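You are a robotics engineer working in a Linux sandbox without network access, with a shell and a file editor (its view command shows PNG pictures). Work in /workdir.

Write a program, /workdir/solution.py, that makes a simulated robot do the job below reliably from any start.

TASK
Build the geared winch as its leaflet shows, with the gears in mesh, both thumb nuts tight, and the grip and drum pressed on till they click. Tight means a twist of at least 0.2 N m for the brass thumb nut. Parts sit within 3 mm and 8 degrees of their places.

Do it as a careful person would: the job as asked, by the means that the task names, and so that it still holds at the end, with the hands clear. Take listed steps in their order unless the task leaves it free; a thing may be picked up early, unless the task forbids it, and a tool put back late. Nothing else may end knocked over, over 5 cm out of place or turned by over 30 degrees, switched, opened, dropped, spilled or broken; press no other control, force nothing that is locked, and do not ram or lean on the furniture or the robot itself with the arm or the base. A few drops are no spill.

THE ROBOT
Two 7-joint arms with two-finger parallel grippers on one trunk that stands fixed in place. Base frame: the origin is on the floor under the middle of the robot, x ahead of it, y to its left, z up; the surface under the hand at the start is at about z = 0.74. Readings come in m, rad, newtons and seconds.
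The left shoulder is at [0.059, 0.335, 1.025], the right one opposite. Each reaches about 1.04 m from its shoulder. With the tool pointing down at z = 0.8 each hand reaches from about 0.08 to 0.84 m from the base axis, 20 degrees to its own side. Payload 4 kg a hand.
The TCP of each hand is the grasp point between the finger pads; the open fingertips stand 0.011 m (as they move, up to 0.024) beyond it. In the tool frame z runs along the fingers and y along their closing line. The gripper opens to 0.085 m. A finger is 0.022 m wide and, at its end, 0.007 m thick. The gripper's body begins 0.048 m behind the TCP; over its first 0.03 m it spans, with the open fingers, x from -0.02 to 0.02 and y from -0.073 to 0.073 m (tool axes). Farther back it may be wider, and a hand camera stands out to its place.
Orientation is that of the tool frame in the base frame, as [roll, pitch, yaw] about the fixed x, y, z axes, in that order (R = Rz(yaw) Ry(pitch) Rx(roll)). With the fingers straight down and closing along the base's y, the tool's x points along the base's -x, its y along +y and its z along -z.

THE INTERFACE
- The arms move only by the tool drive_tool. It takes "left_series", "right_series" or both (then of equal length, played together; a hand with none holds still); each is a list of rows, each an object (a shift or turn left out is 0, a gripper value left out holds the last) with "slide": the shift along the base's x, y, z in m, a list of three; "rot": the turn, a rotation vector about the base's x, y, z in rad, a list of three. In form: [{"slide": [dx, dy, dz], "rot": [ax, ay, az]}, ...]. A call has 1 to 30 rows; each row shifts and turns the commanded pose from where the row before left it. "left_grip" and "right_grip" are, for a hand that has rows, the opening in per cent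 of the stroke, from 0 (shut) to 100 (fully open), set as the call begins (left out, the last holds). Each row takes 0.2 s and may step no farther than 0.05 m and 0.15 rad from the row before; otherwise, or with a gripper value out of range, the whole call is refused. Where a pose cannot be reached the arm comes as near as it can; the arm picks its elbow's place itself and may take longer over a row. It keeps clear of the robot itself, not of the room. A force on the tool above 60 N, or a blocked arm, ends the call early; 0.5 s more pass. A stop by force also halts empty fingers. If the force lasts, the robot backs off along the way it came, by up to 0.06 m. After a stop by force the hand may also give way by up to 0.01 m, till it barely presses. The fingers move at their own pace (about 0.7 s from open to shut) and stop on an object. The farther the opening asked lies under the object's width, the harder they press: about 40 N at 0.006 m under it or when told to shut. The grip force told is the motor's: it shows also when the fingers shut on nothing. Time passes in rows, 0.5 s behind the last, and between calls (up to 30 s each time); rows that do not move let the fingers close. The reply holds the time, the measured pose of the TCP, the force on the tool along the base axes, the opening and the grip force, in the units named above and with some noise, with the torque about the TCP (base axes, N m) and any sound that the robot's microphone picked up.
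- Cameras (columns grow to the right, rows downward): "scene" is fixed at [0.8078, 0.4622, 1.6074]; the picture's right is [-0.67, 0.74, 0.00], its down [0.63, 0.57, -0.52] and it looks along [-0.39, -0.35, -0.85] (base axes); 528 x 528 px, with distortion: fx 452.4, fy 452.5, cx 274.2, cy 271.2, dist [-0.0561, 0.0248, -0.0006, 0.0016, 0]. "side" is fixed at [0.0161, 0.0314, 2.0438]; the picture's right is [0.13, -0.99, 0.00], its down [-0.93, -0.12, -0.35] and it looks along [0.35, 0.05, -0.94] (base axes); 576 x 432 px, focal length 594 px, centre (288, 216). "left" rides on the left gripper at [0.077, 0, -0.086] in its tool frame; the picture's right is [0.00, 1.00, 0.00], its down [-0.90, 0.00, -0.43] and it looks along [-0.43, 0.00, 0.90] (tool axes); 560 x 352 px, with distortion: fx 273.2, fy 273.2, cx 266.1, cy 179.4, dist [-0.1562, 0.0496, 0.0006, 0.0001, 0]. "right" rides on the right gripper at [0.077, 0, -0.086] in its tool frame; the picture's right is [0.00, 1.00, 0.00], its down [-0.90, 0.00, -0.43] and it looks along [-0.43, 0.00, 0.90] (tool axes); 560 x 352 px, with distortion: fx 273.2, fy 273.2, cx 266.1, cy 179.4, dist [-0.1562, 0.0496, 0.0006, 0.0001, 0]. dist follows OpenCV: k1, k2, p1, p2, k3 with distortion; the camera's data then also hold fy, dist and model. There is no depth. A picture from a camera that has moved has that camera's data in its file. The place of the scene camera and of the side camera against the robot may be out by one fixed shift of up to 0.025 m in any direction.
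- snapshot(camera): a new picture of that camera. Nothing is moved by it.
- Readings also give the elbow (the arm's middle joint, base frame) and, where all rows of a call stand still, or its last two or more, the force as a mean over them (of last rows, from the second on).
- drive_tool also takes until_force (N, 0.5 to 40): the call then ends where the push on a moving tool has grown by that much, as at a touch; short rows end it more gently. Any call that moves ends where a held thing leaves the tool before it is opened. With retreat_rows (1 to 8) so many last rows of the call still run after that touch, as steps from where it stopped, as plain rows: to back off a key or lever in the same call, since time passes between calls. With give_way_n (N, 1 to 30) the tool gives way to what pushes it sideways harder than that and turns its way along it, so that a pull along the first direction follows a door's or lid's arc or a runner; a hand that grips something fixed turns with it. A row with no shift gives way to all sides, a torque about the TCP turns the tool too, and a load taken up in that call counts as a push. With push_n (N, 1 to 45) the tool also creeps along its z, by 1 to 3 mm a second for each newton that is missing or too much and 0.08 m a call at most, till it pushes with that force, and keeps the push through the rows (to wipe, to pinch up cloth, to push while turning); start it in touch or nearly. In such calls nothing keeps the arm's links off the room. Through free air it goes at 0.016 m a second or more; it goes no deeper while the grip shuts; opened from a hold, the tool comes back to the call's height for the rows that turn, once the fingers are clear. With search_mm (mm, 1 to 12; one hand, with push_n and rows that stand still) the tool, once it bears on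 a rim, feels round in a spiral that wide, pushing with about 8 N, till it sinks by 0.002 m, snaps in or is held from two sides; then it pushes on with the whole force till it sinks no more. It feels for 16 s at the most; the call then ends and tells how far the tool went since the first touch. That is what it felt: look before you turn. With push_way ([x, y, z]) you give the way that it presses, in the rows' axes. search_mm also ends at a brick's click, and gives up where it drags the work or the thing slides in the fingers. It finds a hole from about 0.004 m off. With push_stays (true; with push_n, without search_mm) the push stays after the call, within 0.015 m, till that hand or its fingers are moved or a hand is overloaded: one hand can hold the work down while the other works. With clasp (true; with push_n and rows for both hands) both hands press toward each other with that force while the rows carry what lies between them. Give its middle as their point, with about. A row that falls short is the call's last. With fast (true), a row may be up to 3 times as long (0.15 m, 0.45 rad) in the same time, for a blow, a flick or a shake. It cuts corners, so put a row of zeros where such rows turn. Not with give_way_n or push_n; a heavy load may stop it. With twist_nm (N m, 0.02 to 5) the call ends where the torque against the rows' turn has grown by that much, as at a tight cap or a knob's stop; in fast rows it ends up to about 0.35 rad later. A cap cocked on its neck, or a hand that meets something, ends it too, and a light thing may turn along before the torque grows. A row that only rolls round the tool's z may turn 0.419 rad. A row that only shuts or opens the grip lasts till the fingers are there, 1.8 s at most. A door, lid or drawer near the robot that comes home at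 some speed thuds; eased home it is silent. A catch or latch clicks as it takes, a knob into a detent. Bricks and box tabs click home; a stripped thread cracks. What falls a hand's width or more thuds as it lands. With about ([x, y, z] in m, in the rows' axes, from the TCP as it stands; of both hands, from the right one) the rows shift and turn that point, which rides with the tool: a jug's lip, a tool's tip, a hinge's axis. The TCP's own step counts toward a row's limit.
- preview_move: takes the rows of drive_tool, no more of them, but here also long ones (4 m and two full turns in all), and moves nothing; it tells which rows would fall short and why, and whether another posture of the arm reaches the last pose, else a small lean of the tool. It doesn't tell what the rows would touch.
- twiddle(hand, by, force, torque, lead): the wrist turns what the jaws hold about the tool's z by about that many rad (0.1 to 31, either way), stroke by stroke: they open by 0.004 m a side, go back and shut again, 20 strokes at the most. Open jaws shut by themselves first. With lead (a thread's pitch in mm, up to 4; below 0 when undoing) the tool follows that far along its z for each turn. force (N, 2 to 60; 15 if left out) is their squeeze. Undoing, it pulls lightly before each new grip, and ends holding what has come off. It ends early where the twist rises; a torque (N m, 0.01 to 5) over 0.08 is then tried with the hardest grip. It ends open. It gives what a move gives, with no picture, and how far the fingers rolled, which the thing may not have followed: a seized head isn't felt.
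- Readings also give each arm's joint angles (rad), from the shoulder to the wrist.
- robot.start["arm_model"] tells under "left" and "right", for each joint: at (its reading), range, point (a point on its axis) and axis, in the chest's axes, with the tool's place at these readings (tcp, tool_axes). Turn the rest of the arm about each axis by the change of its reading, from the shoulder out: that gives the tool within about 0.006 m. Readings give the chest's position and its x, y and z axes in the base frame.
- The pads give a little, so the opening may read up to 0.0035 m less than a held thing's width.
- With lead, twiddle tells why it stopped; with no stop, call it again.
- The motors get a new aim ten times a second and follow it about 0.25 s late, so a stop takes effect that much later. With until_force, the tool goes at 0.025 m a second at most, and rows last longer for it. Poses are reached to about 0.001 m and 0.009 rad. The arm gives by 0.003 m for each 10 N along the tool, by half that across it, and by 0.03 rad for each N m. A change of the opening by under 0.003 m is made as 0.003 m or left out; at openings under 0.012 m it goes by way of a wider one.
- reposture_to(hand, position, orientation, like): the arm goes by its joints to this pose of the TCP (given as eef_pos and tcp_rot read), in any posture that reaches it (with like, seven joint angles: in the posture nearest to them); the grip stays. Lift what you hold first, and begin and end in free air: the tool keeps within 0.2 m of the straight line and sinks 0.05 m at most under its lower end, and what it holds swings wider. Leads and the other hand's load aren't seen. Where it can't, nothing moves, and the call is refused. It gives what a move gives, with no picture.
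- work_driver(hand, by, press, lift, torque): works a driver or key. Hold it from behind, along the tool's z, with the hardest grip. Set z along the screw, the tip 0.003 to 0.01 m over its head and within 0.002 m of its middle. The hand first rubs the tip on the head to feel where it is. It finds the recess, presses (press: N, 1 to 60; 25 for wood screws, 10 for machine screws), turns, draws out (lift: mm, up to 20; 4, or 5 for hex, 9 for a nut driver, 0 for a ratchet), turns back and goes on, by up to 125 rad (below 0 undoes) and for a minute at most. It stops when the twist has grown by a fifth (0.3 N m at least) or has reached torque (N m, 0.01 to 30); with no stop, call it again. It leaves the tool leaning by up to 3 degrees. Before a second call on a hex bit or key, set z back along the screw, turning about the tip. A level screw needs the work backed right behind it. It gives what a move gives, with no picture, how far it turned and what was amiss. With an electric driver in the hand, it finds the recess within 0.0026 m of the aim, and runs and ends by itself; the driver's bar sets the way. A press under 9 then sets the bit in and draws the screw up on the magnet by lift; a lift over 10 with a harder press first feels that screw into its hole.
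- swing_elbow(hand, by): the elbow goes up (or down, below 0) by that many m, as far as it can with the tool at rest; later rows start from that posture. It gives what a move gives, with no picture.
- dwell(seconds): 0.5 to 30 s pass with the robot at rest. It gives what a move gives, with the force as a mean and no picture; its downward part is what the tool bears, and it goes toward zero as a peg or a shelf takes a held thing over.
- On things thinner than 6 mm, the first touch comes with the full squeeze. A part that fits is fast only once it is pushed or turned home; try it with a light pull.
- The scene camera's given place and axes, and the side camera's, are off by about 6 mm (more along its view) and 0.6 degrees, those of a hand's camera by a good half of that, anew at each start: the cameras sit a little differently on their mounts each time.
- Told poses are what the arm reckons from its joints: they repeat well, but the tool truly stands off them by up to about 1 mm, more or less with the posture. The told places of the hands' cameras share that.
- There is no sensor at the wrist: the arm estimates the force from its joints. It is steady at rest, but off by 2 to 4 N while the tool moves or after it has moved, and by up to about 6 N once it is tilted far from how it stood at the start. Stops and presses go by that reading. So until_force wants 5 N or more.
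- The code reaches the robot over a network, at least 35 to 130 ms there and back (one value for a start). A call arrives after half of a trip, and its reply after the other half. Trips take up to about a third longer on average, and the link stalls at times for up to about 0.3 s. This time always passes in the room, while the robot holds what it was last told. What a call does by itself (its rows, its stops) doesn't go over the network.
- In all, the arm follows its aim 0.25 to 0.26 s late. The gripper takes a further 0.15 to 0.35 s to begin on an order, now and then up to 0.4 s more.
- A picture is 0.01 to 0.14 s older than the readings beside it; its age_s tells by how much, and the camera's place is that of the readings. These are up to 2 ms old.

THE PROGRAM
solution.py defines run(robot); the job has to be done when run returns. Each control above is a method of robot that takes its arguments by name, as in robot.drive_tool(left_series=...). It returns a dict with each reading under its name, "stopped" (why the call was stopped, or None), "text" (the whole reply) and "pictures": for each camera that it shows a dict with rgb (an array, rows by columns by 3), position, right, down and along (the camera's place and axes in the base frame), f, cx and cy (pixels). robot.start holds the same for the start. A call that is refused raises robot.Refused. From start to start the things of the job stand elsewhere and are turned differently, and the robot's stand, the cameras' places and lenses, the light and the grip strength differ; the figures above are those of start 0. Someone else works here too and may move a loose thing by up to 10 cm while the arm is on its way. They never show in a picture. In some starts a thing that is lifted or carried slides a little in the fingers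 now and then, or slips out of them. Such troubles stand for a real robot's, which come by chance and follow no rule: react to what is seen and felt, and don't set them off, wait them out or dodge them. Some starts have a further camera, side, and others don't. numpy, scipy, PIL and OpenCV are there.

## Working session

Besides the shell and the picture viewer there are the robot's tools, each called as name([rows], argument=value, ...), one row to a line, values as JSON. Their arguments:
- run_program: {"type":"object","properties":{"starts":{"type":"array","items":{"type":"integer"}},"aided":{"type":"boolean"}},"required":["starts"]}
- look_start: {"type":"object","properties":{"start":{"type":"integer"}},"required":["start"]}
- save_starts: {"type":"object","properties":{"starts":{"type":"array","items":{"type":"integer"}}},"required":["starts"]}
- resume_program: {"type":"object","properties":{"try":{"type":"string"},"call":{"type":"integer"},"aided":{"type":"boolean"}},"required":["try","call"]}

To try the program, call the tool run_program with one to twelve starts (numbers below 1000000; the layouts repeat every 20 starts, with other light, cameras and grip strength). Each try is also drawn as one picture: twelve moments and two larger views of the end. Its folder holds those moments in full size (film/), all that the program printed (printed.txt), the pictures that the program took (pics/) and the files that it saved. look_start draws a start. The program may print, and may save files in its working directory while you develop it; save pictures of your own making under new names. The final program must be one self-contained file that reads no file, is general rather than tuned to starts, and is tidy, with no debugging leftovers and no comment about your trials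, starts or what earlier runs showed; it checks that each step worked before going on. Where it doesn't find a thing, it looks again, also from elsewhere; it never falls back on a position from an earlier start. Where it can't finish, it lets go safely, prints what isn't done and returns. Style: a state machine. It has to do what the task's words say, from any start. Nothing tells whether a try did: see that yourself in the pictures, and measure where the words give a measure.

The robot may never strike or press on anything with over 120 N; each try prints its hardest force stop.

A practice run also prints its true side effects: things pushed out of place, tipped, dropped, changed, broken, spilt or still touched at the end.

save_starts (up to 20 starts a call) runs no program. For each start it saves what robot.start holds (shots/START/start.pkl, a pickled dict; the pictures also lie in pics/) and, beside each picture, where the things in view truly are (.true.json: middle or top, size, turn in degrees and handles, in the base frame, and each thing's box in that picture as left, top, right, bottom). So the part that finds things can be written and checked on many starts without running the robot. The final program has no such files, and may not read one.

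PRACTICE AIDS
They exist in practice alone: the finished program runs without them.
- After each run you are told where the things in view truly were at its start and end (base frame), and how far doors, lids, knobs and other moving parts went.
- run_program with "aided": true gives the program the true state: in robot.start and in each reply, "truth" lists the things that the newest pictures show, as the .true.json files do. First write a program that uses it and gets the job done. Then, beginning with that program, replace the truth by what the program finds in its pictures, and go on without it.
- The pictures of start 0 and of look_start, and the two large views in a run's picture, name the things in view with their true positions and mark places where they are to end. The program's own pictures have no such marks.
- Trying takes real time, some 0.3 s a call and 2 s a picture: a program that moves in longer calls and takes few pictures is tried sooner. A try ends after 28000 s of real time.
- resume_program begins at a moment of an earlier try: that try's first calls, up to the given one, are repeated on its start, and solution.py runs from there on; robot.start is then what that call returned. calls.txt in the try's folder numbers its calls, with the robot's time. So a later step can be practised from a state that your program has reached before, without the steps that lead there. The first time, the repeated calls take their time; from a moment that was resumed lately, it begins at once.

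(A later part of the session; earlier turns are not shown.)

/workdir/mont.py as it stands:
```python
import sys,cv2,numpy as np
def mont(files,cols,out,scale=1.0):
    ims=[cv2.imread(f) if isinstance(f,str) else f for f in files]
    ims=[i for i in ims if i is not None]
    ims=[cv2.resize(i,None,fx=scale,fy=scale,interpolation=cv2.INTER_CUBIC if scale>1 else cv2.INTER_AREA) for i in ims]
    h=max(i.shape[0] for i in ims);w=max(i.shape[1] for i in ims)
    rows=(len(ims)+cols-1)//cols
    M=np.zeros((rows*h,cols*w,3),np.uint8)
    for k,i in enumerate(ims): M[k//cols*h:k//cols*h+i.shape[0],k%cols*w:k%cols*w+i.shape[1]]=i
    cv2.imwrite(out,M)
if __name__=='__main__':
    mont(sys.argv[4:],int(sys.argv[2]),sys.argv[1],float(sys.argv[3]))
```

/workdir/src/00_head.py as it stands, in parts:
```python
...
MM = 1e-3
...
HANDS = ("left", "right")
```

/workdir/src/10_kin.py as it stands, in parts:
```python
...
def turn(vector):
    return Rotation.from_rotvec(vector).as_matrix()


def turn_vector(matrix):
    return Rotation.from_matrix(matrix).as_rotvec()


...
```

run_program(starts=[0], aided=true)

```text
start 0: the program ran to its end; ended at 384 s after 192 calls; force stops 0; side effects: none; picture: runs/004_start0/film.png
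truly, at the start (base frame, m): steel axle middle [0.41, 0.381, 0.768], turned -90.0 degrees; steel axle middle [0.41, 0.347, 0.768], turned -90.0 degrees; steel axle middle [0.41, 0.313, 0.768], turned -90.0 degrees; steel axle middle [0.41, 0.279, 0.768], turned -90.0 degrees; short spacer middle [0.439, 0.475, 0.753], turned 92.0 degrees; tall spacer middle [0.529, 0.305, 0.758], turned -94.0 degrees; red drive pinion middle [0.635, 0.001, 0.774], turned 75.0 degrees; green double gear middle [0.571, -0.133, 0.757], turned 103.0 degrees; blue double gear middle [0.428, -0.079, 0.757], turned -61.0 degrees; yellow output gear middle [0.501, -0.24, 0.765], turned -114.0 degrees; bridge pillar middle [0.724, 0.387, 0.754], turned 171.0 degrees; bridge pillar middle [0.648, 0.068, 0.763], turned 56.0 degrees; winch bridge middle [0.415, 0.115, 0.761], turned -90.0 degrees; brass thumb nut middle [0.372, 0.175, 0.755], turned 160.0 degrees; brass thumb nut middle [0.593, 0.287, 0.755], turned -178.0 degrees; red drive grip middle [0.409, -0.21, 0.757], turned 78.0 degrees
truly, at the end (base frame, m): steel axle middle [0.41, 0.381, 0.768], turned -90.0 degrees; steel axle middle [0.41, 0.347, 0.768], turned -90.0 degrees; steel axle middle [0.41, 0.313, 0.768], turned -90.0 degrees; steel axle middle [0.41, 0.279, 0.768], turned -90.0 degrees; short spacer middle [0.439, 0.475, 0.753], turned 92.0 degrees; tall spacer middle [0.529, 0.305, 0.758], turned -94.0 degrees; red drive pinion middle [0.635, 0.001, 0.774], turned 75.0 degrees; green double gear middle [0.571, -0.133, 0.757], turned 103.0 degrees; blue double gear middle [0.428, -0.079, 0.757], turned -61.0 degrees; yellow output gear middle [0.501, -0.24, 0.765], turned -114.0 degrees; bridge pillar middle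 [0.724, 0.387, 0.754], turned 171.0 degrees; bridge pillar middle [0.648, 0.068, 0.763], turned 56.0 degrees; winch bridge middle [0.415, 0.115, 0.761], turned -90.0 degrees; brass thumb nut middle [0.372, 0.175, 0.755], turned 160.0 degrees; brass thumb nut middle [0.593, 0.287, 0.755], turned -178.0 degrees; red drive grip middle [0.409, -0.21, 0.757], turned 78.0 degrees
-0.4] 0.0851 None
jump right 326.2 [ 0.409 -0.21   0.88 ] err [-0.2 -0.1  0.4] [-0.002  0.002  0.   ] None [-0.1, 0.3, 0.1] [0.295, 0.37, -0.044, 2.009, 0.024, 0.764, 1.218]
jump right 332.5 [ 0.35 -0.1   0.88] err [-0.4 -0.5 -0.2] [-0.004  0.004  0.003] None [1.3, 0.1, 0.4] [0.684, 0.374, 0.023, 2.005, -0.01, 0.768, -0.653]
jump right 334.0 [ 0.32 -0.1   0.81] err [-1.1  0.  -0.6] [-0.004  0.004  0.003] None [1.0, 0.0, 0.0] [0.735, 0.492, 0.016, 2.155, -0.014, 0.499, -0.705]
still 334.8 [ 0.3194 -0.0999  0.8099] [3.138, 0.004, 0.003] [1.0, 0.1, 0.0] 0.0851 None
jump right 340.2 [ 0.35 -0.07  0.81] err [-0.4 -0.4  0.2] [ 0.     0.002 -0.   ] None [0.5, -1.0, 0.0] [0.749, 0.546, 0.03, 2.023, -0.028, 0.574, -2.271]
still 341.0 [ 0.3495 -0.0703  0.8102] [3.14, 0.0, -1.571] [0.4, -1.0, 0.1] 0.0851 None
jump right 351.2 [ 0.35 -0.13  0.81] err [-0.4  0.   0.2] [-0.    -0.002 -0.004] None [0.6, 0.1, 0.1] [0.593, 0.496, -0.01, 2.143, 0.01, 0.501, 0.955]
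still 352.0 [ 0.3496 -0.1299  0.8101] [3.14, 0.0, 1.567] [0.6, 0.1, 0.2] 0.0851 None
jump right 355.0 [ 0.35 -0.1   0.81] err [-0.1  0.1 -0.2] [-0.005  0.001 -0.001] None [1.7, -1.4, -1.4] [0.942, 0.824, -0.014, 1.658, 0.374, 1.21, 0.384]
still 355.8 [ 0.35   -0.1002  0.81  ] [-3.14, 0.614, 1.571] [1.7, -1.5, -1.5] 0.0851 None
jump right 358.1 [ 0.35 -0.1   0.88] err [ 0.1  0.2 -0.3] [ 0.    -0.004  0.001] None [-0.2, 0.5, 0.2] [0.644, 0.372, -0.033, 2.007, 0.021, 0.759, 0.883]
jump right 363.0 [0.635 0.    0.88 ] err [0.2 0.1 0.2] [0.002 0.005 0.002] None [-0.7, -0.2, 0.5] [0.527, 1.005, 0.03, 0.757, -0.03, 1.382, -0.504]
jump right 364.4 [0.605 0.    0.83 ] err [-0.2  0.1  0.1] [0.002 0.004 0.002] None [1.6, -0.3, 0.9] [0.552, 0.974, 0.026, 0.995, -0.026, 1.176, -0.525]
still 365.2 [0.6052 0.0002 0.8302] [-3.14, 0.004, 0.002] [1.8, -0.3, 0.9] 0.0851 None
jump right 370.6 [0.635 0.03  0.83 ] err [ 0.1 -0.2 -0.4] [0.002 0.001 0.004] None [-0.3, -0.7, -0.2] [0.553, 1.094, -0.009, 0.731, 0.007, 1.316, -2.128]
still 371.4 [0.6351 0.0299 0.8299] [3.141, 0.002, -1.567] [-0.1, -0.7, -0.2] 0.0851 None
jump right 381.6 [ 0.635 -0.03   0.83 ] err [ 0.   0.2 -0.1] [0.002 0.    0.002] None [-0.7, 0.0, 0.3] [0.48, 1.002, 0.002, 0.934, -0.003, 1.204, 1.094]
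still 382.4 [ 0.6351 -0.0299  0.83  ] [3.14, -0.002, 1.573] [-0.6, 0.0, 0.4] 0.0851 None
NO IK right [0.635 0.    0.83 ]
jump right 383.8 [0.635 0.    0.88 ] err [-0.1  0.3  0.2] [ 0.002 -0.002  0.002] None [0.2, -1.2, 0.7] [0.52, 1.002, 0.002, 0.768, -0.002, 1.372, 1.052]
```

```bash
cd /workdir; ls runs/004_start0; grep -v '^still' runs/004_start0/printed.txt | head -52 | cut -c1-200; python3 - <<'E'
import pickle,cv2
from mont import mont
S=pickle.load(open('runs/004_start0/shots.pkl','rb'))
P=[s for s in S if s['tag']=='part']
print(len(S),len(P))
mont([s['pic']['rgb'][40:300,150:390,::-1].copy() for s in P],6,'v/a.png',1.35)
E
```

```text
calls.txt
film
film.png
pics
printed.txt
shots.pkl
solution.py
jump left 7.8 [0.42 0.45 1.02] err [-0.1 -0.4 -0.3] [-0.001  0.003  0.   ] None [2.4, 0.4, -1.8] [-0.272, 0.202, 0.065, 1.717, -0.014, 1.225, 0.34]
jump right 16.4 [ 0.42 -0.25  1.02] err [0.1 0.3 0.6] [ 0.001 -0.002  0.   ] None [1.3, 0.6, 0.5] [0.229, 0.176, 0.014, 1.749, -0.002, 1.216, -0.213]
jump left 19.5 [0.55  0.115 0.92 ] err [ 0.1  0.  -0.6] [ 0.002  0.005 -0.   ] None [1.2, 0.7, -1.8] [0.405, 0.642, -0.009, 1.365, 0.005, 1.14, -0.414]
go left 21.4 [0.55  0.115 0.85 ] err [0.1 0.  0.3] [ 0.006 -0.003 -0.002] None [2.0, 0.0, -1.4] [0.412, 0.721, -0.003, 1.464, 0.01, 0.955, -0.421]
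jump left 26.8 [0.55  0.115 0.85 ] err [0.2 0.4 0.1] [-0.002 -0.002 -0.002] None [0.7, 0.4, -0.6] [0.403, 0.721, -0.01, 1.464, 0.007, 0.953, 1.157]
jump left 30.7 [0.55  0.115 0.85 ] err [-0.1  0.2  0.1] [-0.001  0.001 -0.004] None [2.6, 0.0, -1.0] [0.41, 0.723, -0.002, 1.463, 0.0, 0.958, 0.379]
jump left 34.7 [0.55  0.115 0.85 ] err [0.3 0.2 0.2] [-0.004  0.002  0.   ] None [2.8, 0.3, -2.1] [0.417, 0.721, 0.014, 1.463, -0.014, 0.958, -0.398]
jump left 38.6 [0.55  0.115 0.85 ] err [0.  0.2 0. ] [-0.005 -0.     0.002] None [1.4, 1.2, -1.9] [0.422, 0.719, 0.024, 1.466, -0.024, 0.953, -1.176]
jump left 42.6 [0.55  0.115 0.85 ] err [ 0.1  0.2 -0.1] [-0.002 -0.002 -0.005] None [1.1, -0.2, -1.2] [0.431, 0.719, 0.035, 1.466, -0.03, 0.953, -1.953]
jump left 48.6 [0.51  0.115 0.85 ] err [0.  0.3 0.1] [0.001 0.002 0.004] None [2.2, 0.7, -3.5] [0.428, 0.654, -0.023, 1.602, 0.016, 0.887, -0.459]
jump left 51.2 [0.58 0.08 0.85] err [ 0.1 -0.3 -0.5] [0.001 0.003 0.006] None [-0.3, 2.8, -2.4] [0.438, 0.812, -0.016, 1.276, 0.01, 1.058, -0.457]
jump left 54.6 [0.55  0.115 0.85 ] err [-0.1  0.1 -0.1] [-0.001 -0.003 -0.002] None [2.1, 1.0, -3.0] [0.332, 1.033, 0.002, 0.895, -0.14, 1.625, -0.307]
jump left 59.8 [0.53  0.115 0.85 ] err [0.5 0.  0.3] [-0.001  0.     0.003] None [1.9, 1.6, -2.1] [0.553, 0.555, 0.035, 1.892, 0.386, 0.419, -0.862]
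jump left 66.3 [0.55  0.115 0.85 ] err [ 0.1 -0.3  0.1] [ 0.002 -0.005  0.001] None [0.9, -1.5, -2.7] [0.6, 0.895, -0.028, 1.203, 0.387, 1.328, 0.798]
jump left 74.2 [0.55  0.115 0.85 ] err [ 0.2  0.2 -0.1] [0.003 0.003 0.001] None [2.3, 2.3, -2.4] [0.188, 0.696, 0.033, 1.634, -0.621, 0.841, -1.307]
jump left 78.5 [0.55  0.115 0.92 ] err [0.2 0.2 0.4] [-0.002  0.005  0.   ] None [1.6, -0.2, -3.7] [0.412, 0.639, 0.005, 1.367, -0.007, 1.14, -0.405]
jump left 80.6 [0.42  0.115 0.85 ] err [-0.1  0.   0.5] [-0.002  0.003  0.002] None [2.2, 0.3, -2.7] [0.527, 0.515, -0.007, 1.883, 0.0, 0.747, -0.536]
jump left 85.8 [0.42  0.115 0.85 ] err [ 0.2 -0.1  0.3] [ 0.001 -0.001 -0.002] None [2.8, 0.1, -2.8] [0.534, 0.513, -0.003, 1.885, 0.007, 0.742, 0.681]
jump left 94.6 [0.42  0.115 0.85 ] err [-0.2 -0.3  0.3] [-0.002 -0.001  0.001] None [3.4, 0.4, -3.2] [0.562, 0.511, 0.037, 1.888, -0.028, 0.742, -1.733]
jump left 101.3 [0.41 0.33 0.83] err [ 0.  -0.4  0.1] [-0.004 -0.002  0.005] None [3.0, 0.6, -2.0] [-0.003, 0.443, 0.003, 2.131, -0.01, 0.565, 0.01]
jump left 107.4 [0.41 0.33 0.83] err [0.  0.1 0.2] [-0.001 -0.    -0.002] None [3.5, 1.4, -0.3] [-0.04, 0.447, -0.044, 2.128, 0.031, 0.567, 1.548]
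jump left 118.0 [0.41 0.33 0.83] err [ 0.   0.3 -0.3] [-0.002 -0.004 -0.002] None [2.0, 1.9, -1.3] [0.019, 0.443, 0.033, 2.133, -0.028, 0.562, -1.536]
jump left 120.8 [0.53 0.3  0.8 ] err [-0.4  0.2  0.2] [ 0.    -0.001  0.   ] None [2.6, -0.7, -2.2] [0.079, 0.688, 0.03, 1.751, -0.03, 0.703, -1.604]
jump left 127.0 [0.56 0.3  0.8 ] err [0.4 0.3 0.1] [0.002 0.002 0.004] None [2.4, 1.1, -2.1] [0.056, 0.74, -0.002, 1.635, 0.005, 0.77, -0.066]
jump left 133.3 [0.56 0.3  0.8 ] err [ 0.   0.  -0.1] [ 0.002 -0.004  0.003] None [1.6, -0.4, -3.1] [0.04, 0.737, -0.03, 1.642, 0.03, 0.759, 1.484]
jump left 136.0 [0.56 0.4  0.93] err [ 0.  -0.1  0. ] [ 0.    -0.006  0.005] None [2.8, 0.6, -4.1] [-0.161, 0.559, -0.03, 1.482, 0.017, 1.096, 1.693]
jump left 142.7 [0.62 0.3  0.97] err [ 0.4 -0.2 -0.2] [ 0.     0.002 -0.005] None [0.9, -1.4, -3.1] [0.054, 0.658, 0.005, 1.164, -0.003, 1.321, -0.044]
jump left 148.9 [0.62 0.3  0.97] err [-0.1  0.5  0.1] [ 0.    -0.002  0.   ] None [1.6, 0.9, -1.4] [0.061, 0.653, 0.021, 1.171, -0.012, 1.314, -1.613]
jump left 156.2 [0.42 0.45 1.02] err [0.1 0.6 0.3] [-0.002 -0.     0.005] None [2.1, 1.7, -3.1] [-0.339, 0.202, -0.012, 1.716, 0.002, 1.223, 0.321]
jump right 159.6 [0.55  0.115 0.92 ] err [-0.1  0.3  0.4] [-0.002  0.     0.   ] None [0.5, -0.6, 0.3] [0.733, 0.981, -0.012, 0.686, 0.012, 1.477, -0.74]
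go right 161.6 [0.55  0.115 0.85 ] err [-0.1 -0.2 -0.7] [-0.002  0.     0.   ] None [-0.8, -0.2, 0.5] [0.731, 1.025, -0.012, 0.82, 0.012, 1.299, -0.742]
jump right 166.8 [0.55  0.115 0.85 ] err [0.2 0.1 0. ] [ 0.    -0.004  0.004] None [-0.3, -1.1, 1.1] [0.752, 1.021, 0.045, 0.826, -0.037, 1.295, -2.286]
jump right 170.8 [0.55  0.115 0.85 ] err [0.  0.2 0.2] [-0.     0.    -0.004] None [-0.4, 0.1, -0.8] [0.738, 1.023, 0.009, 0.819, -0.007, 1.299, -1.522]
jump right 174.8 [0.55  0.115 0.85 ] err [-0.1  0.2  0.4] [-0.002 -0.     0.003] None [0.8, -1.0, -0.3] [0.735, 1.025, -0.003, 0.817, 0.003, 1.302, -0.735]
jump right 178.7 [0.55  0.115 0.85 ] err [ 0.3 -0.3  0.2] [-0.001 -0.001 -0.003] None [-0.7, -1.7, -0.6] [0.733, 1.023, -0.007, 0.819, 0.007, 1.3, 0.044]
jump right 182.7 [0.55  0.115 0.85 ] err [0.5 0.1 0.2] [-0.    -0.004 -0.002] None [1.3, -0.5, 0.6] [0.728, 1.021, -0.021, 0.824, 0.019, 1.293, 0.824]
jump right 189.0 [0.51  0.115 0.85 ] err [-0.2  0.5  0.4] [ 0.    -0.002 -0.002] None [0.2, -0.6, -0.3] [0.791, 0.939, 0.028, 1.002, -0.023, 1.201, -0.768]
jump right 191.2 [0.58 0.08 0.85] err [-0.5 -0.3 -0.3] [-0.001  0.001 -0.002] None [0.0, 1.3, -0.6] [0.675, 1.023, 0.026, 0.82, -0.024, 1.299, -0.656]
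NO IK right [0.55  0.115 0.85 ]
jump right 194.3 [0.53  0.115 0.85 ] err [-0.3 -0.1 -0.2] [ 0.003  0.    -0.001] None [-0.4, -0.5, 2.2] [0.892, 0.826, 0.017, 1.314, 0.354, 0.805, -1.105]
jump right 198.5 [0.55  0.115 0.85 ] err [ 0.3  0.1 -0.2] [ 0.002  0.003 -0.001] None [0.2, 1.5, 0.5] [0.565, 0.857, -0.002, 1.285, -0.511, 0.824, -1.82]
NO IK right [0.55  0.115 0.85 ]
jump right 203.3 [0.55  0.115 0.92 ] err [ 0.2  0.1 -0.2] [ 0.002 -0.002  0.   ] None [0.3, -0.4, 1.0] [0.731, 0.976, -0.01, 0.693, 0.007, 1.47, -0.738]
jump right 205.8 [ 0.571 -0.133  0.88 ] err [-0.3  0.1  0.4] [ 0.004 -0.002 -0.002] None [-0.5, 0.5, 0.2] [0.349, 0.707, -0.026, 1.379, 0.016, 1.051, -0.379]
jump right 207.4 [ 0.541 -0.133  0.81 ] err [-0.3 -0.2 -0.3] [ 0.002 -0.    -0.002] None [0.8, 0.7, 1.7] [0.384, 0.752, -0.002, 1.562, 0.0, 0.827, -0.386]
jump right 213.7 [ 0.571 -0.103  0.81 ] err [-0.1 -0.3 -0.1] [-0.002  0.002 -0.   ] None [0.0, 0.2, 0.3] [0.438, 0.826, 0.04, 1.398, -0.037, 0.922, -1.958]
jump right 224.6 [ 0.571 -0.163  0.81 ] err [0.1 0.3 0.2] [-0.    -0.002 -0.004] None [0.3, -0.4, 1.3] [0.288, 0.785, -0.045, 1.489, 0.042, 0.866, 1.222]
jump right 228.0 [ 0.571 -0.133  0.81 ] err [-0.6  0.4  0.1] [ 0.002  0.003 -0.001] None [1.8, -1.4, 0.8] [0.63, 1.061, 0.0, 1.068, 0.483, 1.424, 0.768]
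jump right 231.1 [ 0.571 -0.133  0.88 ] err [-0.4  0.   0.5] [-0.001  0.002  0.   ] None [0.8, -0.8, -0.5] [0.356, 0.71, -0.019, 1.372, 0.016, 1.061, 1.194]
jump right 237.0 [ 0.428 -0.079  0.88 ] err [-0.4 -0.6  0. ] [ 0.004 -0.003  0.002] None [0.5, 0.2, 0.4] [0.604, 0.506, 0.014, 1.768, -0.01, 0.864, -0.583]
jump right 238.5 [ 0.398 -0.079  0.81 ] err [-0.3  0.  -0.4] [-0.    -0.     0.002] None [0.8, 0.5, 0.7] [0.644, 0.595, 0.012, 1.918, -0.012, 0.628, -0.623]
jump right 244.8 [ 0.428 -0.049  0.81 ] err [ 0.2 -0.4 -0.4] [-0.002 -0.     0.005] None [0.6, -1.6, 0.2] [0.665, 0.658, 0.023, 1.772, -0.017, 0.712, -2.199]
59 23
```

View /workdir/v/a.png

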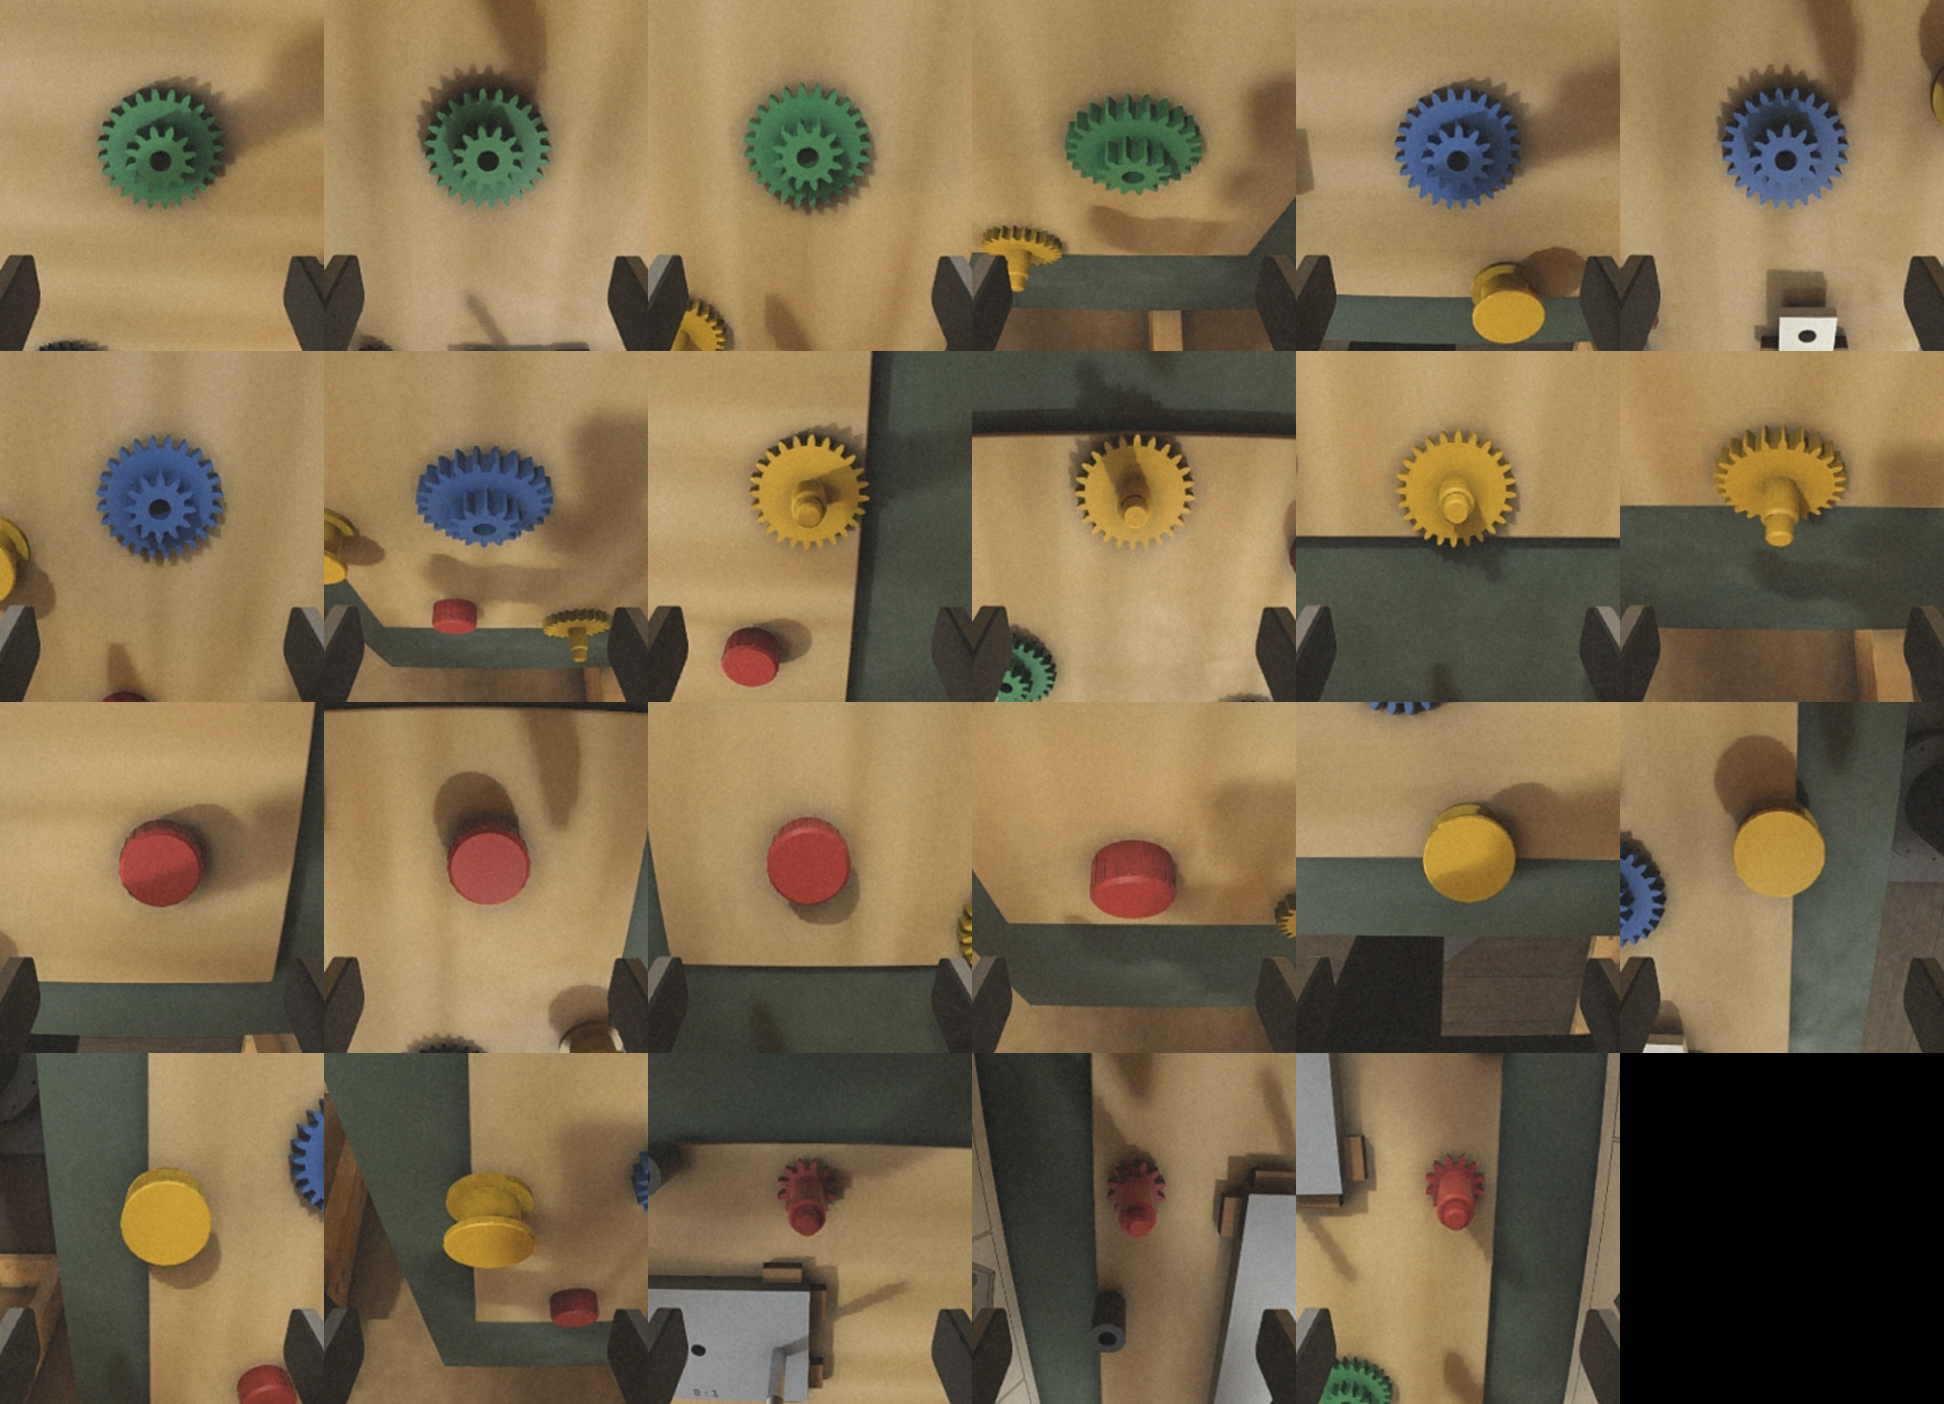

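```bash
cd /workdir; cat > src/20_view.py <<'E'


class View:
    """A picture with its camera; `mount` corrects the told camera pose (shift, turn in camera axes)."""

    def __init__(self, picture, mount=np.zeros(6)):
        self.rgb = np.asarray(picture["rgb"], np.float32)
        self.size = np.array(self.rgb.shape[1::-1])
        self.focal = np.array([picture["f"], picture.get("fy", picture["f"])])
        self.centre = np.array([picture["cx"], picture["cy"]])
        self.dist = np.array(picture.get("dist", np.zeros(5)), float)
        self.told_pos = np.array(picture["position"], float)
        self.told_axes = Rotation.from_matrix(np.array([picture[k] for k in ("right", "down", "along")]).T).as_matrix()
        self.smooth = cv2.GaussianBlur(self.rgb, (0, 0), 0.6)
        self.correct(mount)

    def correct(self, mount):
        self.pos = self.told_pos + self.told_axes @ mount[:3]
        self.axes = self.told_axes @ turn(mount[3:])

    def project(self, points):
        local = (points - self.pos) @ self.axes
        depth = np.maximum(local[..., 2], 1e-4)
        x, y = np.clip(local[..., 0] / depth, -3, 3), np.clip(local[..., 1] / depth, -3, 3)
        k1, k2, p1, p2, k3 = self.dist
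        r2 = x * x + y * y
        gain = 1 + r2 * (k1 + r2 * (k2 + r2 * k3))
        bent = [x * gain + 2 * p1 * x * y + p2 * (r2 + 2 * x * x), y * gain + p1 * (r2 + 2 * y * y) + 2 * p2 * x * y]
        return np.stack(bent, -1) * self.focal + self.centre

    def rays(self, pixels):
        flat = ((np.asarray(pixels, float) - self.centre) / self.focal).reshape(-1, 1, 2)
        rule = (cv2.TERM_CRITERIA_COUNT, 20, 0)
        flat = cv2.undistortPointsIter(flat, np.eye(3), self.dist, None, None, rule).reshape(np.shape(pixels))
        return np.concatenate([flat, np.ones_like(flat[..., :1])], -1) @ self.axes.T

    def on_level(self, pixels, z):
        rays = self.rays(pixels)
        return self.pos + rays * ((z - self.pos[2]) / rays[..., 2:])

    def inside(self, pixels, border=2):
        return ((pixels > border) & (pixels < self.size - 1 - border)).all(-1)

    def sample(self, image, pixels):
        grid = pixels.reshape(-1, pixels.shape[-2], 2).astype(np.float32)
        values = cv2.remap(image, grid, None, cv2.INTER_LINEAR, borderMode=cv2.BORDER_REPLICATE)
        return values.reshape(pixels.shape[:-1] + image.shape[2:])
E
cat > t_cal.py <<'E'
for f in ('00_head','10_kin','20_view'): exec(open(f'src/{f}.py').read())
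import pickle
np.set_printoptions(precision=3,suppress=True,linewidth=200)
S=pickle.load(open('runs/004_start0/shots.pkl','rb'))
def hole(v,c,r=4.2*MM,search=8*MM):
    g=np.arange(-40,41)*0.4*MM
    X=np.stack([*np.meshgrid(g,g,indexing='ij'),np.zeros((81,81))],-1)+c
    o=v.sample(v.smooth.mean(2),v.project(X))
    a=cv2.GaussianBlur(o,(0,0),5)/cv2.GaussianBlur(o,(0,0),14)
    i,j=np.unravel_index(a[20:61,20:61].argmin(),(41,41)); c=X[i+20,j+20]
    for it in range(3):
        t=np.linspace(0,2*np.pi,40,endpoint=False); d=np.stack([np.cos(t),np.sin(t),0*t],1)
        rr=np.arange(2,6.6,0.1)*MM
        pr=v.sample(v.smooth.mean(2),v.project(c+d[:,None]*rr[None,:,None]))
        gr=ndimage.gaussian_filter1d(pr,2.5,axis=1,order=1)
        k=gr[:,1:-1].argmax(1)+1; n=np.arange(40); a_,b_,c_=gr[n,k-1],gr[n,k],gr[n,k+1]
        e=rr[k]+0.1*MM*np.clip(0.5*(a_-c_)/(a_-2*b_+c_-1e-9),-1,1)
        A=np.c_[d[:,:2],np.ones(40)]; w=np.ones(40)
        for _ in range(5):
            s=np.linalg.lstsq(A*w[:,None],e*w,rcond=None)[0]; res=e-A@s; w=1/np.sqrt(1+(res/(0.15*MM))**2)
        c=c+[s[0],s[1],0]
    return c,s[2],np.median(abs(res))
M={}
for h in HANDS:
    V=[View(s['pic']) for s in S if s['tag']=='plate' and s['hand']==h]
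    obs=[]
    for i,v in enumerate(V):
        for k in range(4):
            c,r,q=hole(v,np.array([0.55,0.115+(1.5-k)*0.036,0.761]))
            if q<0.15*MM and 3.5*MM<r<5*MM: obs.append((i,k,v.project(c),r))
    print(h,len(V),len(obs),np.mean([o[3] for o in obs])*1e3)
    for mode in ('all','vertical'):
      def res(x):
        out=[]
        for v in V: v.correct(x[:6]*[MM,MM,MM,1e-3,1e-3,1e-3])
        for i,k,px,r in obs:
            if mode=='vertical' and i>=8: continue
            c=np.array([0.55,0.115,0.761])+x[6:9]*MM+(1.5-k)*(36+x[10])*MM*np.array([-np.sin(x[9]*1e-3),np.cos(x[9]*1e-3),0])
            out.append(V[i].project(c)-px)
        return np.r_[np.ravel(out),x[:6]*0.01]
      s=least_squares(res,np.zeros(11)); r=s.fun[:-6].reshape(-1,2)
      print(mode,'mount',s.x[:6],'plate',s.x[6:],'rms px',np.sqrt((r**2).mean()))
      if mode=='all':
        M[h]=s.x[:6]*1e-3
        for i in range(len(V)): print('   ',i,r[[n for n,o in enumerate(obs) if o[0]==i]].mean(0),sum(o[0]==i for o in obs),end='')
        print()
pickle.dump(M,open('mount4.pkl','wb'))
for s in S[:6]+S[-3:]:
    R=Rotation.from_euler('xyz',s['rot']).as_matrix(); v=View(s['pic'])
    print(s['hand'],R.T@(v.pos-s['pos'])*1e3,turn_vector(R.T@v.axes))
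E
python3 t_cal.py
```

```text
left 12 48 4.048757936269215
all mount [-0.189 -0.633 -5.577  1.643  1.945  3.47 ] plate [-5.677 -1.692  1.523 -1.743  0.601] rms px 0.15557245755786786
    0 [-0.047 -0.022] 4    1 [-0.155  0.079] 4    2 [0.131 0.044] 4    3 [-0.06  -0.238] 4    4 [0.055 0.175] 4    5 [-0.06  -0.097] 4    6 [0.441 0.057] 4    7 [0.043 0.09 ] 4    8 [-0.267  0.097] 4    9 [-0.005 -0.071] 4    10 [-0.05   0.067] 4    11 [-0.028 -0.174] 4
vertical mount [ 0.318  1.347 -9.516  1.881 -0.646  5.666] plate [-5.68  -1.615  5.952 -4.469  0.603] rms px 0.13935686316081541
right 10 40 4.084241310942822
all mount [-2.177 -1.616 -1.796  4.436  3.289 -6.571] plate [-6.994  0.772  1.147 -1.139  0.521] rms px 0.12852836497969203
    0 [ 0.066 -0.06 ] 4    1 [0.206 0.022] 4    2 [-0.037 -0.154] 4    3 [-0.253  0.052] 4    4 [ 0.081 -0.072] 4    5 [-0.085  0.076] 4    6 [ 0.101 -0.102] 4    7 [ 0.107 -0.009] 4    8 [-0.106  0.123] 4    9 [-0.078  0.126] 4
vertical mount [ -2.13    9.341 -24.964   4.321   3.152  -6.585] plate [-7.005  0.81  26.7   -1.163  0.55 ] rms px 0.10670789261736856
left [ 77.544   1.051 -85.532] [-0.351 -0.35   1.544]
right [ 76.17   -0.55  -85.048] [-0.352 -0.349  1.543]
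left [ 77.272   1.551 -85.787] [-0.35  -0.349  1.544]
left [ 78.272  -0.409 -85.943] [-0.349 -0.347  1.543]
left [ 78.067   0.704 -85.699] [-0.349 -0.349  1.544]
left [ 76.831   1.183 -85.752] [-0.35  -0.348  1.543]
right [ 75.96   -0.483 -85.304] [-0.35  -0.349  1.543]
right [ 76.127   0.84  -85.152] [-0.348 -0.349  1.544]
right [ 77.472  -0.594 -85.146] [-0.349 -0.352  1.545]
```

```bash
cd /workdir; cat > t_cal2.py <<'E'
src=open('t_cal.py').read()
exec(src[:src.index('M={}')])
for s in S:
    R=Rotation.from_euler('xyz',s['rot']).as_matrix(); v=View(s['pic'])
    s['off']=(v.pos-s['pos']-R@[0.077,0,-0.086])*1e3
for h in HANDS:
    print(h,[ (tuple(np.round(s['pos'],2).tolist()),s['off'].round(1).tolist()) for s in S if s['hand']==h][::3])
M={}
for h in HANDS:
  for mode in ('cam','tcp'):
    V=[]
    for s in S:
      if s['tag']=='plate' and s['hand']==h:
        v=View(s['pic']);V.append(v)
        if mode=='tcp': v.told_pos=v.told_pos-s['off']*MM; v.correct(np.zeros(6))
    obs=[]
    for i,v in enumerate(V):
        for k in range(4):
            c,r,q=hole(v,np.array([0.545,0.115+(1.5-k)*0.0365,0.763]))
            if q<0.15*MM and 3.5*MM<r<5*MM: obs.append((i,k,v.project(c),r))
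    def res(x):
        out=[]
        for v in V: v.correct(x[:6]*1e-3)
        for i,k,px,r in obs:
            c=np.array([0.545,0.115,0.763])+x[6:9]*MM+(1.5-k)*(36.5+x[10])*MM*np.array([-np.sin(x[9]*1e-3),np.cos(x[9]*1e-3),0])
            out.append(V[i].project(c)-px)
        return np.r_[np.ravel(out),x[:6]*0.01]
    s=least_squares(res,np.zeros(11)); r=s.fun[:-6].reshape(-1,2)
    print(h,mode,'mount',s.x[:6],'plate',s.x[6:],'rms px',np.sqrt((r**2).mean()))
    M[h,mode]=s.x[:6]*1e-3
    if h=='left':
      for q in [q for q in S if q['tag']=='fix'][:3]:
        v=View(q['pic'])
        if mode=='tcp': v.told_pos=v.told_pos-q['off']*MM
        v.correct(M[h,mode])
        print('   bridge',[(np.r_[c[:2]-[0.415,0.115],r]*1e3).round(2).tolist() for c,r,e in [hole(v,np.array([0.415,0.115+y,0.765])) for y in (-0.098,0.098)]])
pickle.dump(M,open('mount4.pkl','wb'))
E
python3 t_cal2.py
```

```text
left [((0.42, 0.45, 1.02), [0.5, -1.1, -0.5]), ((0.55, 0.12, 0.85), [0.3, -1.3, -0.3]), ((0.55, 0.12, 0.85), [0.4, -1.6, -0.2]), ((0.55, 0.11, 0.85), [0.0, -1.5, -0.4]), ((0.55, 0.12, 0.85), [0.6, -1.6, -0.4]), ((0.42, 0.11, 0.85), [0.3, -1.8, -0.0]), ((0.41, 0.33, 0.83), [0.6, -1.5, -0.1]), ((0.56, 0.3, 0.8), [0.4, -1.1, -0.1]), ((0.62, 0.3, 0.97), [0.7, -1.5, -0.2])]
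right [((0.42, -0.25, 1.02), [-0.8, 0.6, -1.0]), ((0.55, 0.12, 0.85), [-1.1, 0.7, -0.9]), ((0.55, 0.12, 0.85), [-0.7, 0.3, -0.7]), ((0.53, 0.12, 0.85), [-0.7, 0.4, -0.7]), ((0.57, -0.1, 0.81), [-0.7, 0.7, -0.6]), ((0.4, -0.08, 0.81), [-1.0, 0.8, -0.9]), ((0.43, -0.08, 0.81), [-0.7, 0.3, -0.5]), ((0.5, -0.27, 0.82), [-0.9, 0.1, -0.9]), ((0.41, -0.18, 0.8), [-0.8, 0.5, -0.7]), ((0.32, -0.1, 0.81), [-0.8, 0.6, -0.7]), ((0.35, -0.1, 0.81), [-0.8, 0.4, -0.8]), ((0.64, -0.03, 0.83), [-0.6, 0.5, -0.9])]
left cam mount [-0.179 -0.635 -5.574  1.626  1.899  3.336] plate [-0.676 -1.692 -0.471 -1.605  0.099] rms px 0.15598260814355766
   bridge [[-0.62, -101.43, 4.51], [-0.1, 98.04, 4.55]]
   bridge [[-0.72, -101.48, 4.61], [-0.48, 98.06, 4.41]]
   bridge [[-0.76, -101.69, 4.54], [-0.48, 98.23, 4.55]]
left tcp mount [-0.302 -0.676 -6.028  1.003  2.25   4.405] plate [-1.129 -0.341 -0.479 -2.362  0.248] rms px 0.17952309318992762
   bridge [[-1.5, -100.62, 4.53], [-0.76, 99.85, 4.58]]
   bridge [[-1.56, -100.6, 4.63], [-1.17, 99.85, 4.45]]
   bridge [[-1.3, -100.33, 4.57], [-0.8, 100.22, 4.56]]
right cam mount [-2.154 -1.63  -1.79   4.366  3.173 -6.653] plate [-1.994  0.772 -0.862 -1.112  0.019] rms px 0.12910856302917742
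right tcp mount [-2.091 -1.534 -2.333  4.061  2.823 -8.956] plate [-1.314  0.259 -0.095  1.123  0.144] rms px 0.09350914361718805
```

```bash
cd /workdir; python3 - <<'E'
s=open('src/20_view.py').read()
s=s.replace('''    """A picture with its camera; `mount` corrects the told camera pose (shift, turn in camera axes)."""

    def __init__(self, picture, mount=np.zeros(6)):''','''    """A picture with its camera; `mount` corrects the told camera pose (shift and turn in camera axes)."""

    def __init__(self, picture, mount=np.zeros(6), position=None):''')
s=s.replace('np.array(picture["position"], float)','np.array(picture["position"] if position is None else position, float)')
open('src/20_view.py','w').write(s)
E
cat > dv.py <<'E'
import glob,pickle,sys
for f in sorted(glob.glob('/workdir/src/[0-4]*.py')): exec(compile(open(f).read(),f,'exec'))
from mont import mont
np.set_printoptions(precision=3,suppress=True,linewidth=200)
def mkview(s,mount):
    R=Rotation.from_euler('xyz',s['rot']).as_matrix()
    v=View(s['pic'],mount,np.array(s['pos'])+R@[0.077,0,-0.086]); v.shot=s; return v
def ortho(v,c,half,res,grid=10,U=(0,-1,0),W=(-1,0,0)):
    a=np.arange(-half[0],half[0],res); b=np.arange(-half[1],half[1],res)
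    A,B=np.meshgrid(a,b); X=np.array(c)+A[...,None]*MM*np.array(U)+B[...,None]*MM*np.array(W)
    px=v.project(X); o=cv2.remap(v.rgb,px.astype(np.float32),None,cv2.INTER_CUBIC).clip(0,255)[...,::-1].astype(np.uint8).copy()
    for g in np.arange(-600,600,grid):
      for h in np.arange(-600,600,grid):
        if abs(g)<half[0] and abs(h)<half[1]: cv2.circle(o,(int(round((g+half[0])/res)),int(round((h+half[1])/res))),1,(255,0,255) if g and h else (255,255,0),-1)
    return o
E
python3 - <<'E'
exec(open('/workdir/dv.py').read())
S=pickle.load(open('runs/004_start0/shots.pkl','rb')); M=pickle.load(open('mount4.pkl','rb'))
V=[mkview(s,M[s['hand'],'tcp']) for s in S]
for i,s in enumerate(S[:36]): print(i,s['tag'],s['hand'],np.round(s['pos'],2),end=';')
c=np.array([0.5439,0.1147,0.7625])
ims=[ortho(V[2],c,(140,60),0.2),ortho(V[14],c+[-0.130,0,0.002],(140,60),0.2),
 ortho(V[5],c+[0,0,0.02],(140,60),0.2,W=(0,0,-1)),]
mont(ims,1,'v/a.png')
E
```

```text
0 park left [0.42 0.45 1.02];1 park right [ 0.42 -0.25  1.02];2 plate left [0.55 0.11 0.92];3 plate left [0.55 0.12 0.85];4 plate left [0.55 0.12 0.85];5 plate left [0.55 0.12 0.85];6 plate left [0.55 0.12 0.85];7 plate left [0.55 0.12 0.85];8 plate left [0.51 0.12 0.85];9 plate left [0.58 0.08 0.85];10 plate left [0.55 0.11 0.85];11 plate left [0.53 0.12 0.85];12 plate left [0.55 0.11 0.85];13 plate left [0.55 0.12 0.85];14 fix left [0.42 0.12 0.85];15 fix left [0.42 0.11 0.85];16 fix left [0.42 0.11 0.85];17 fix left [0.41 0.33 0.83];18 fix left [0.41 0.33 0.83];19 fix left [0.41 0.33 0.83];20 fix left [0.53 0.3  0.8 ];21 fix left [0.56 0.3  0.8 ];22 fix left [0.56 0.3  0.8 ];23 fix left [0.56 0.4  0.93];24 fix left [0.62 0.3  0.97];25 fix left [0.62 0.3  0.97];26 plate right [0.55 0.12 0.92];27 plate right [0.55 0.12 0.85];28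 plate right [0.55 0.12 0.85];29 plate right [0.55 0.12 0.85];30 plate right [0.55 0.11 0.85];31 plate right [0.55 0.12 0.85];32 plate right [0.51 0.12 0.85];33 plate right [0.58 0.08 0.85];34 plate right [0.53 0.12 0.85];35 plate right [0.55 0.12 0.85];
```

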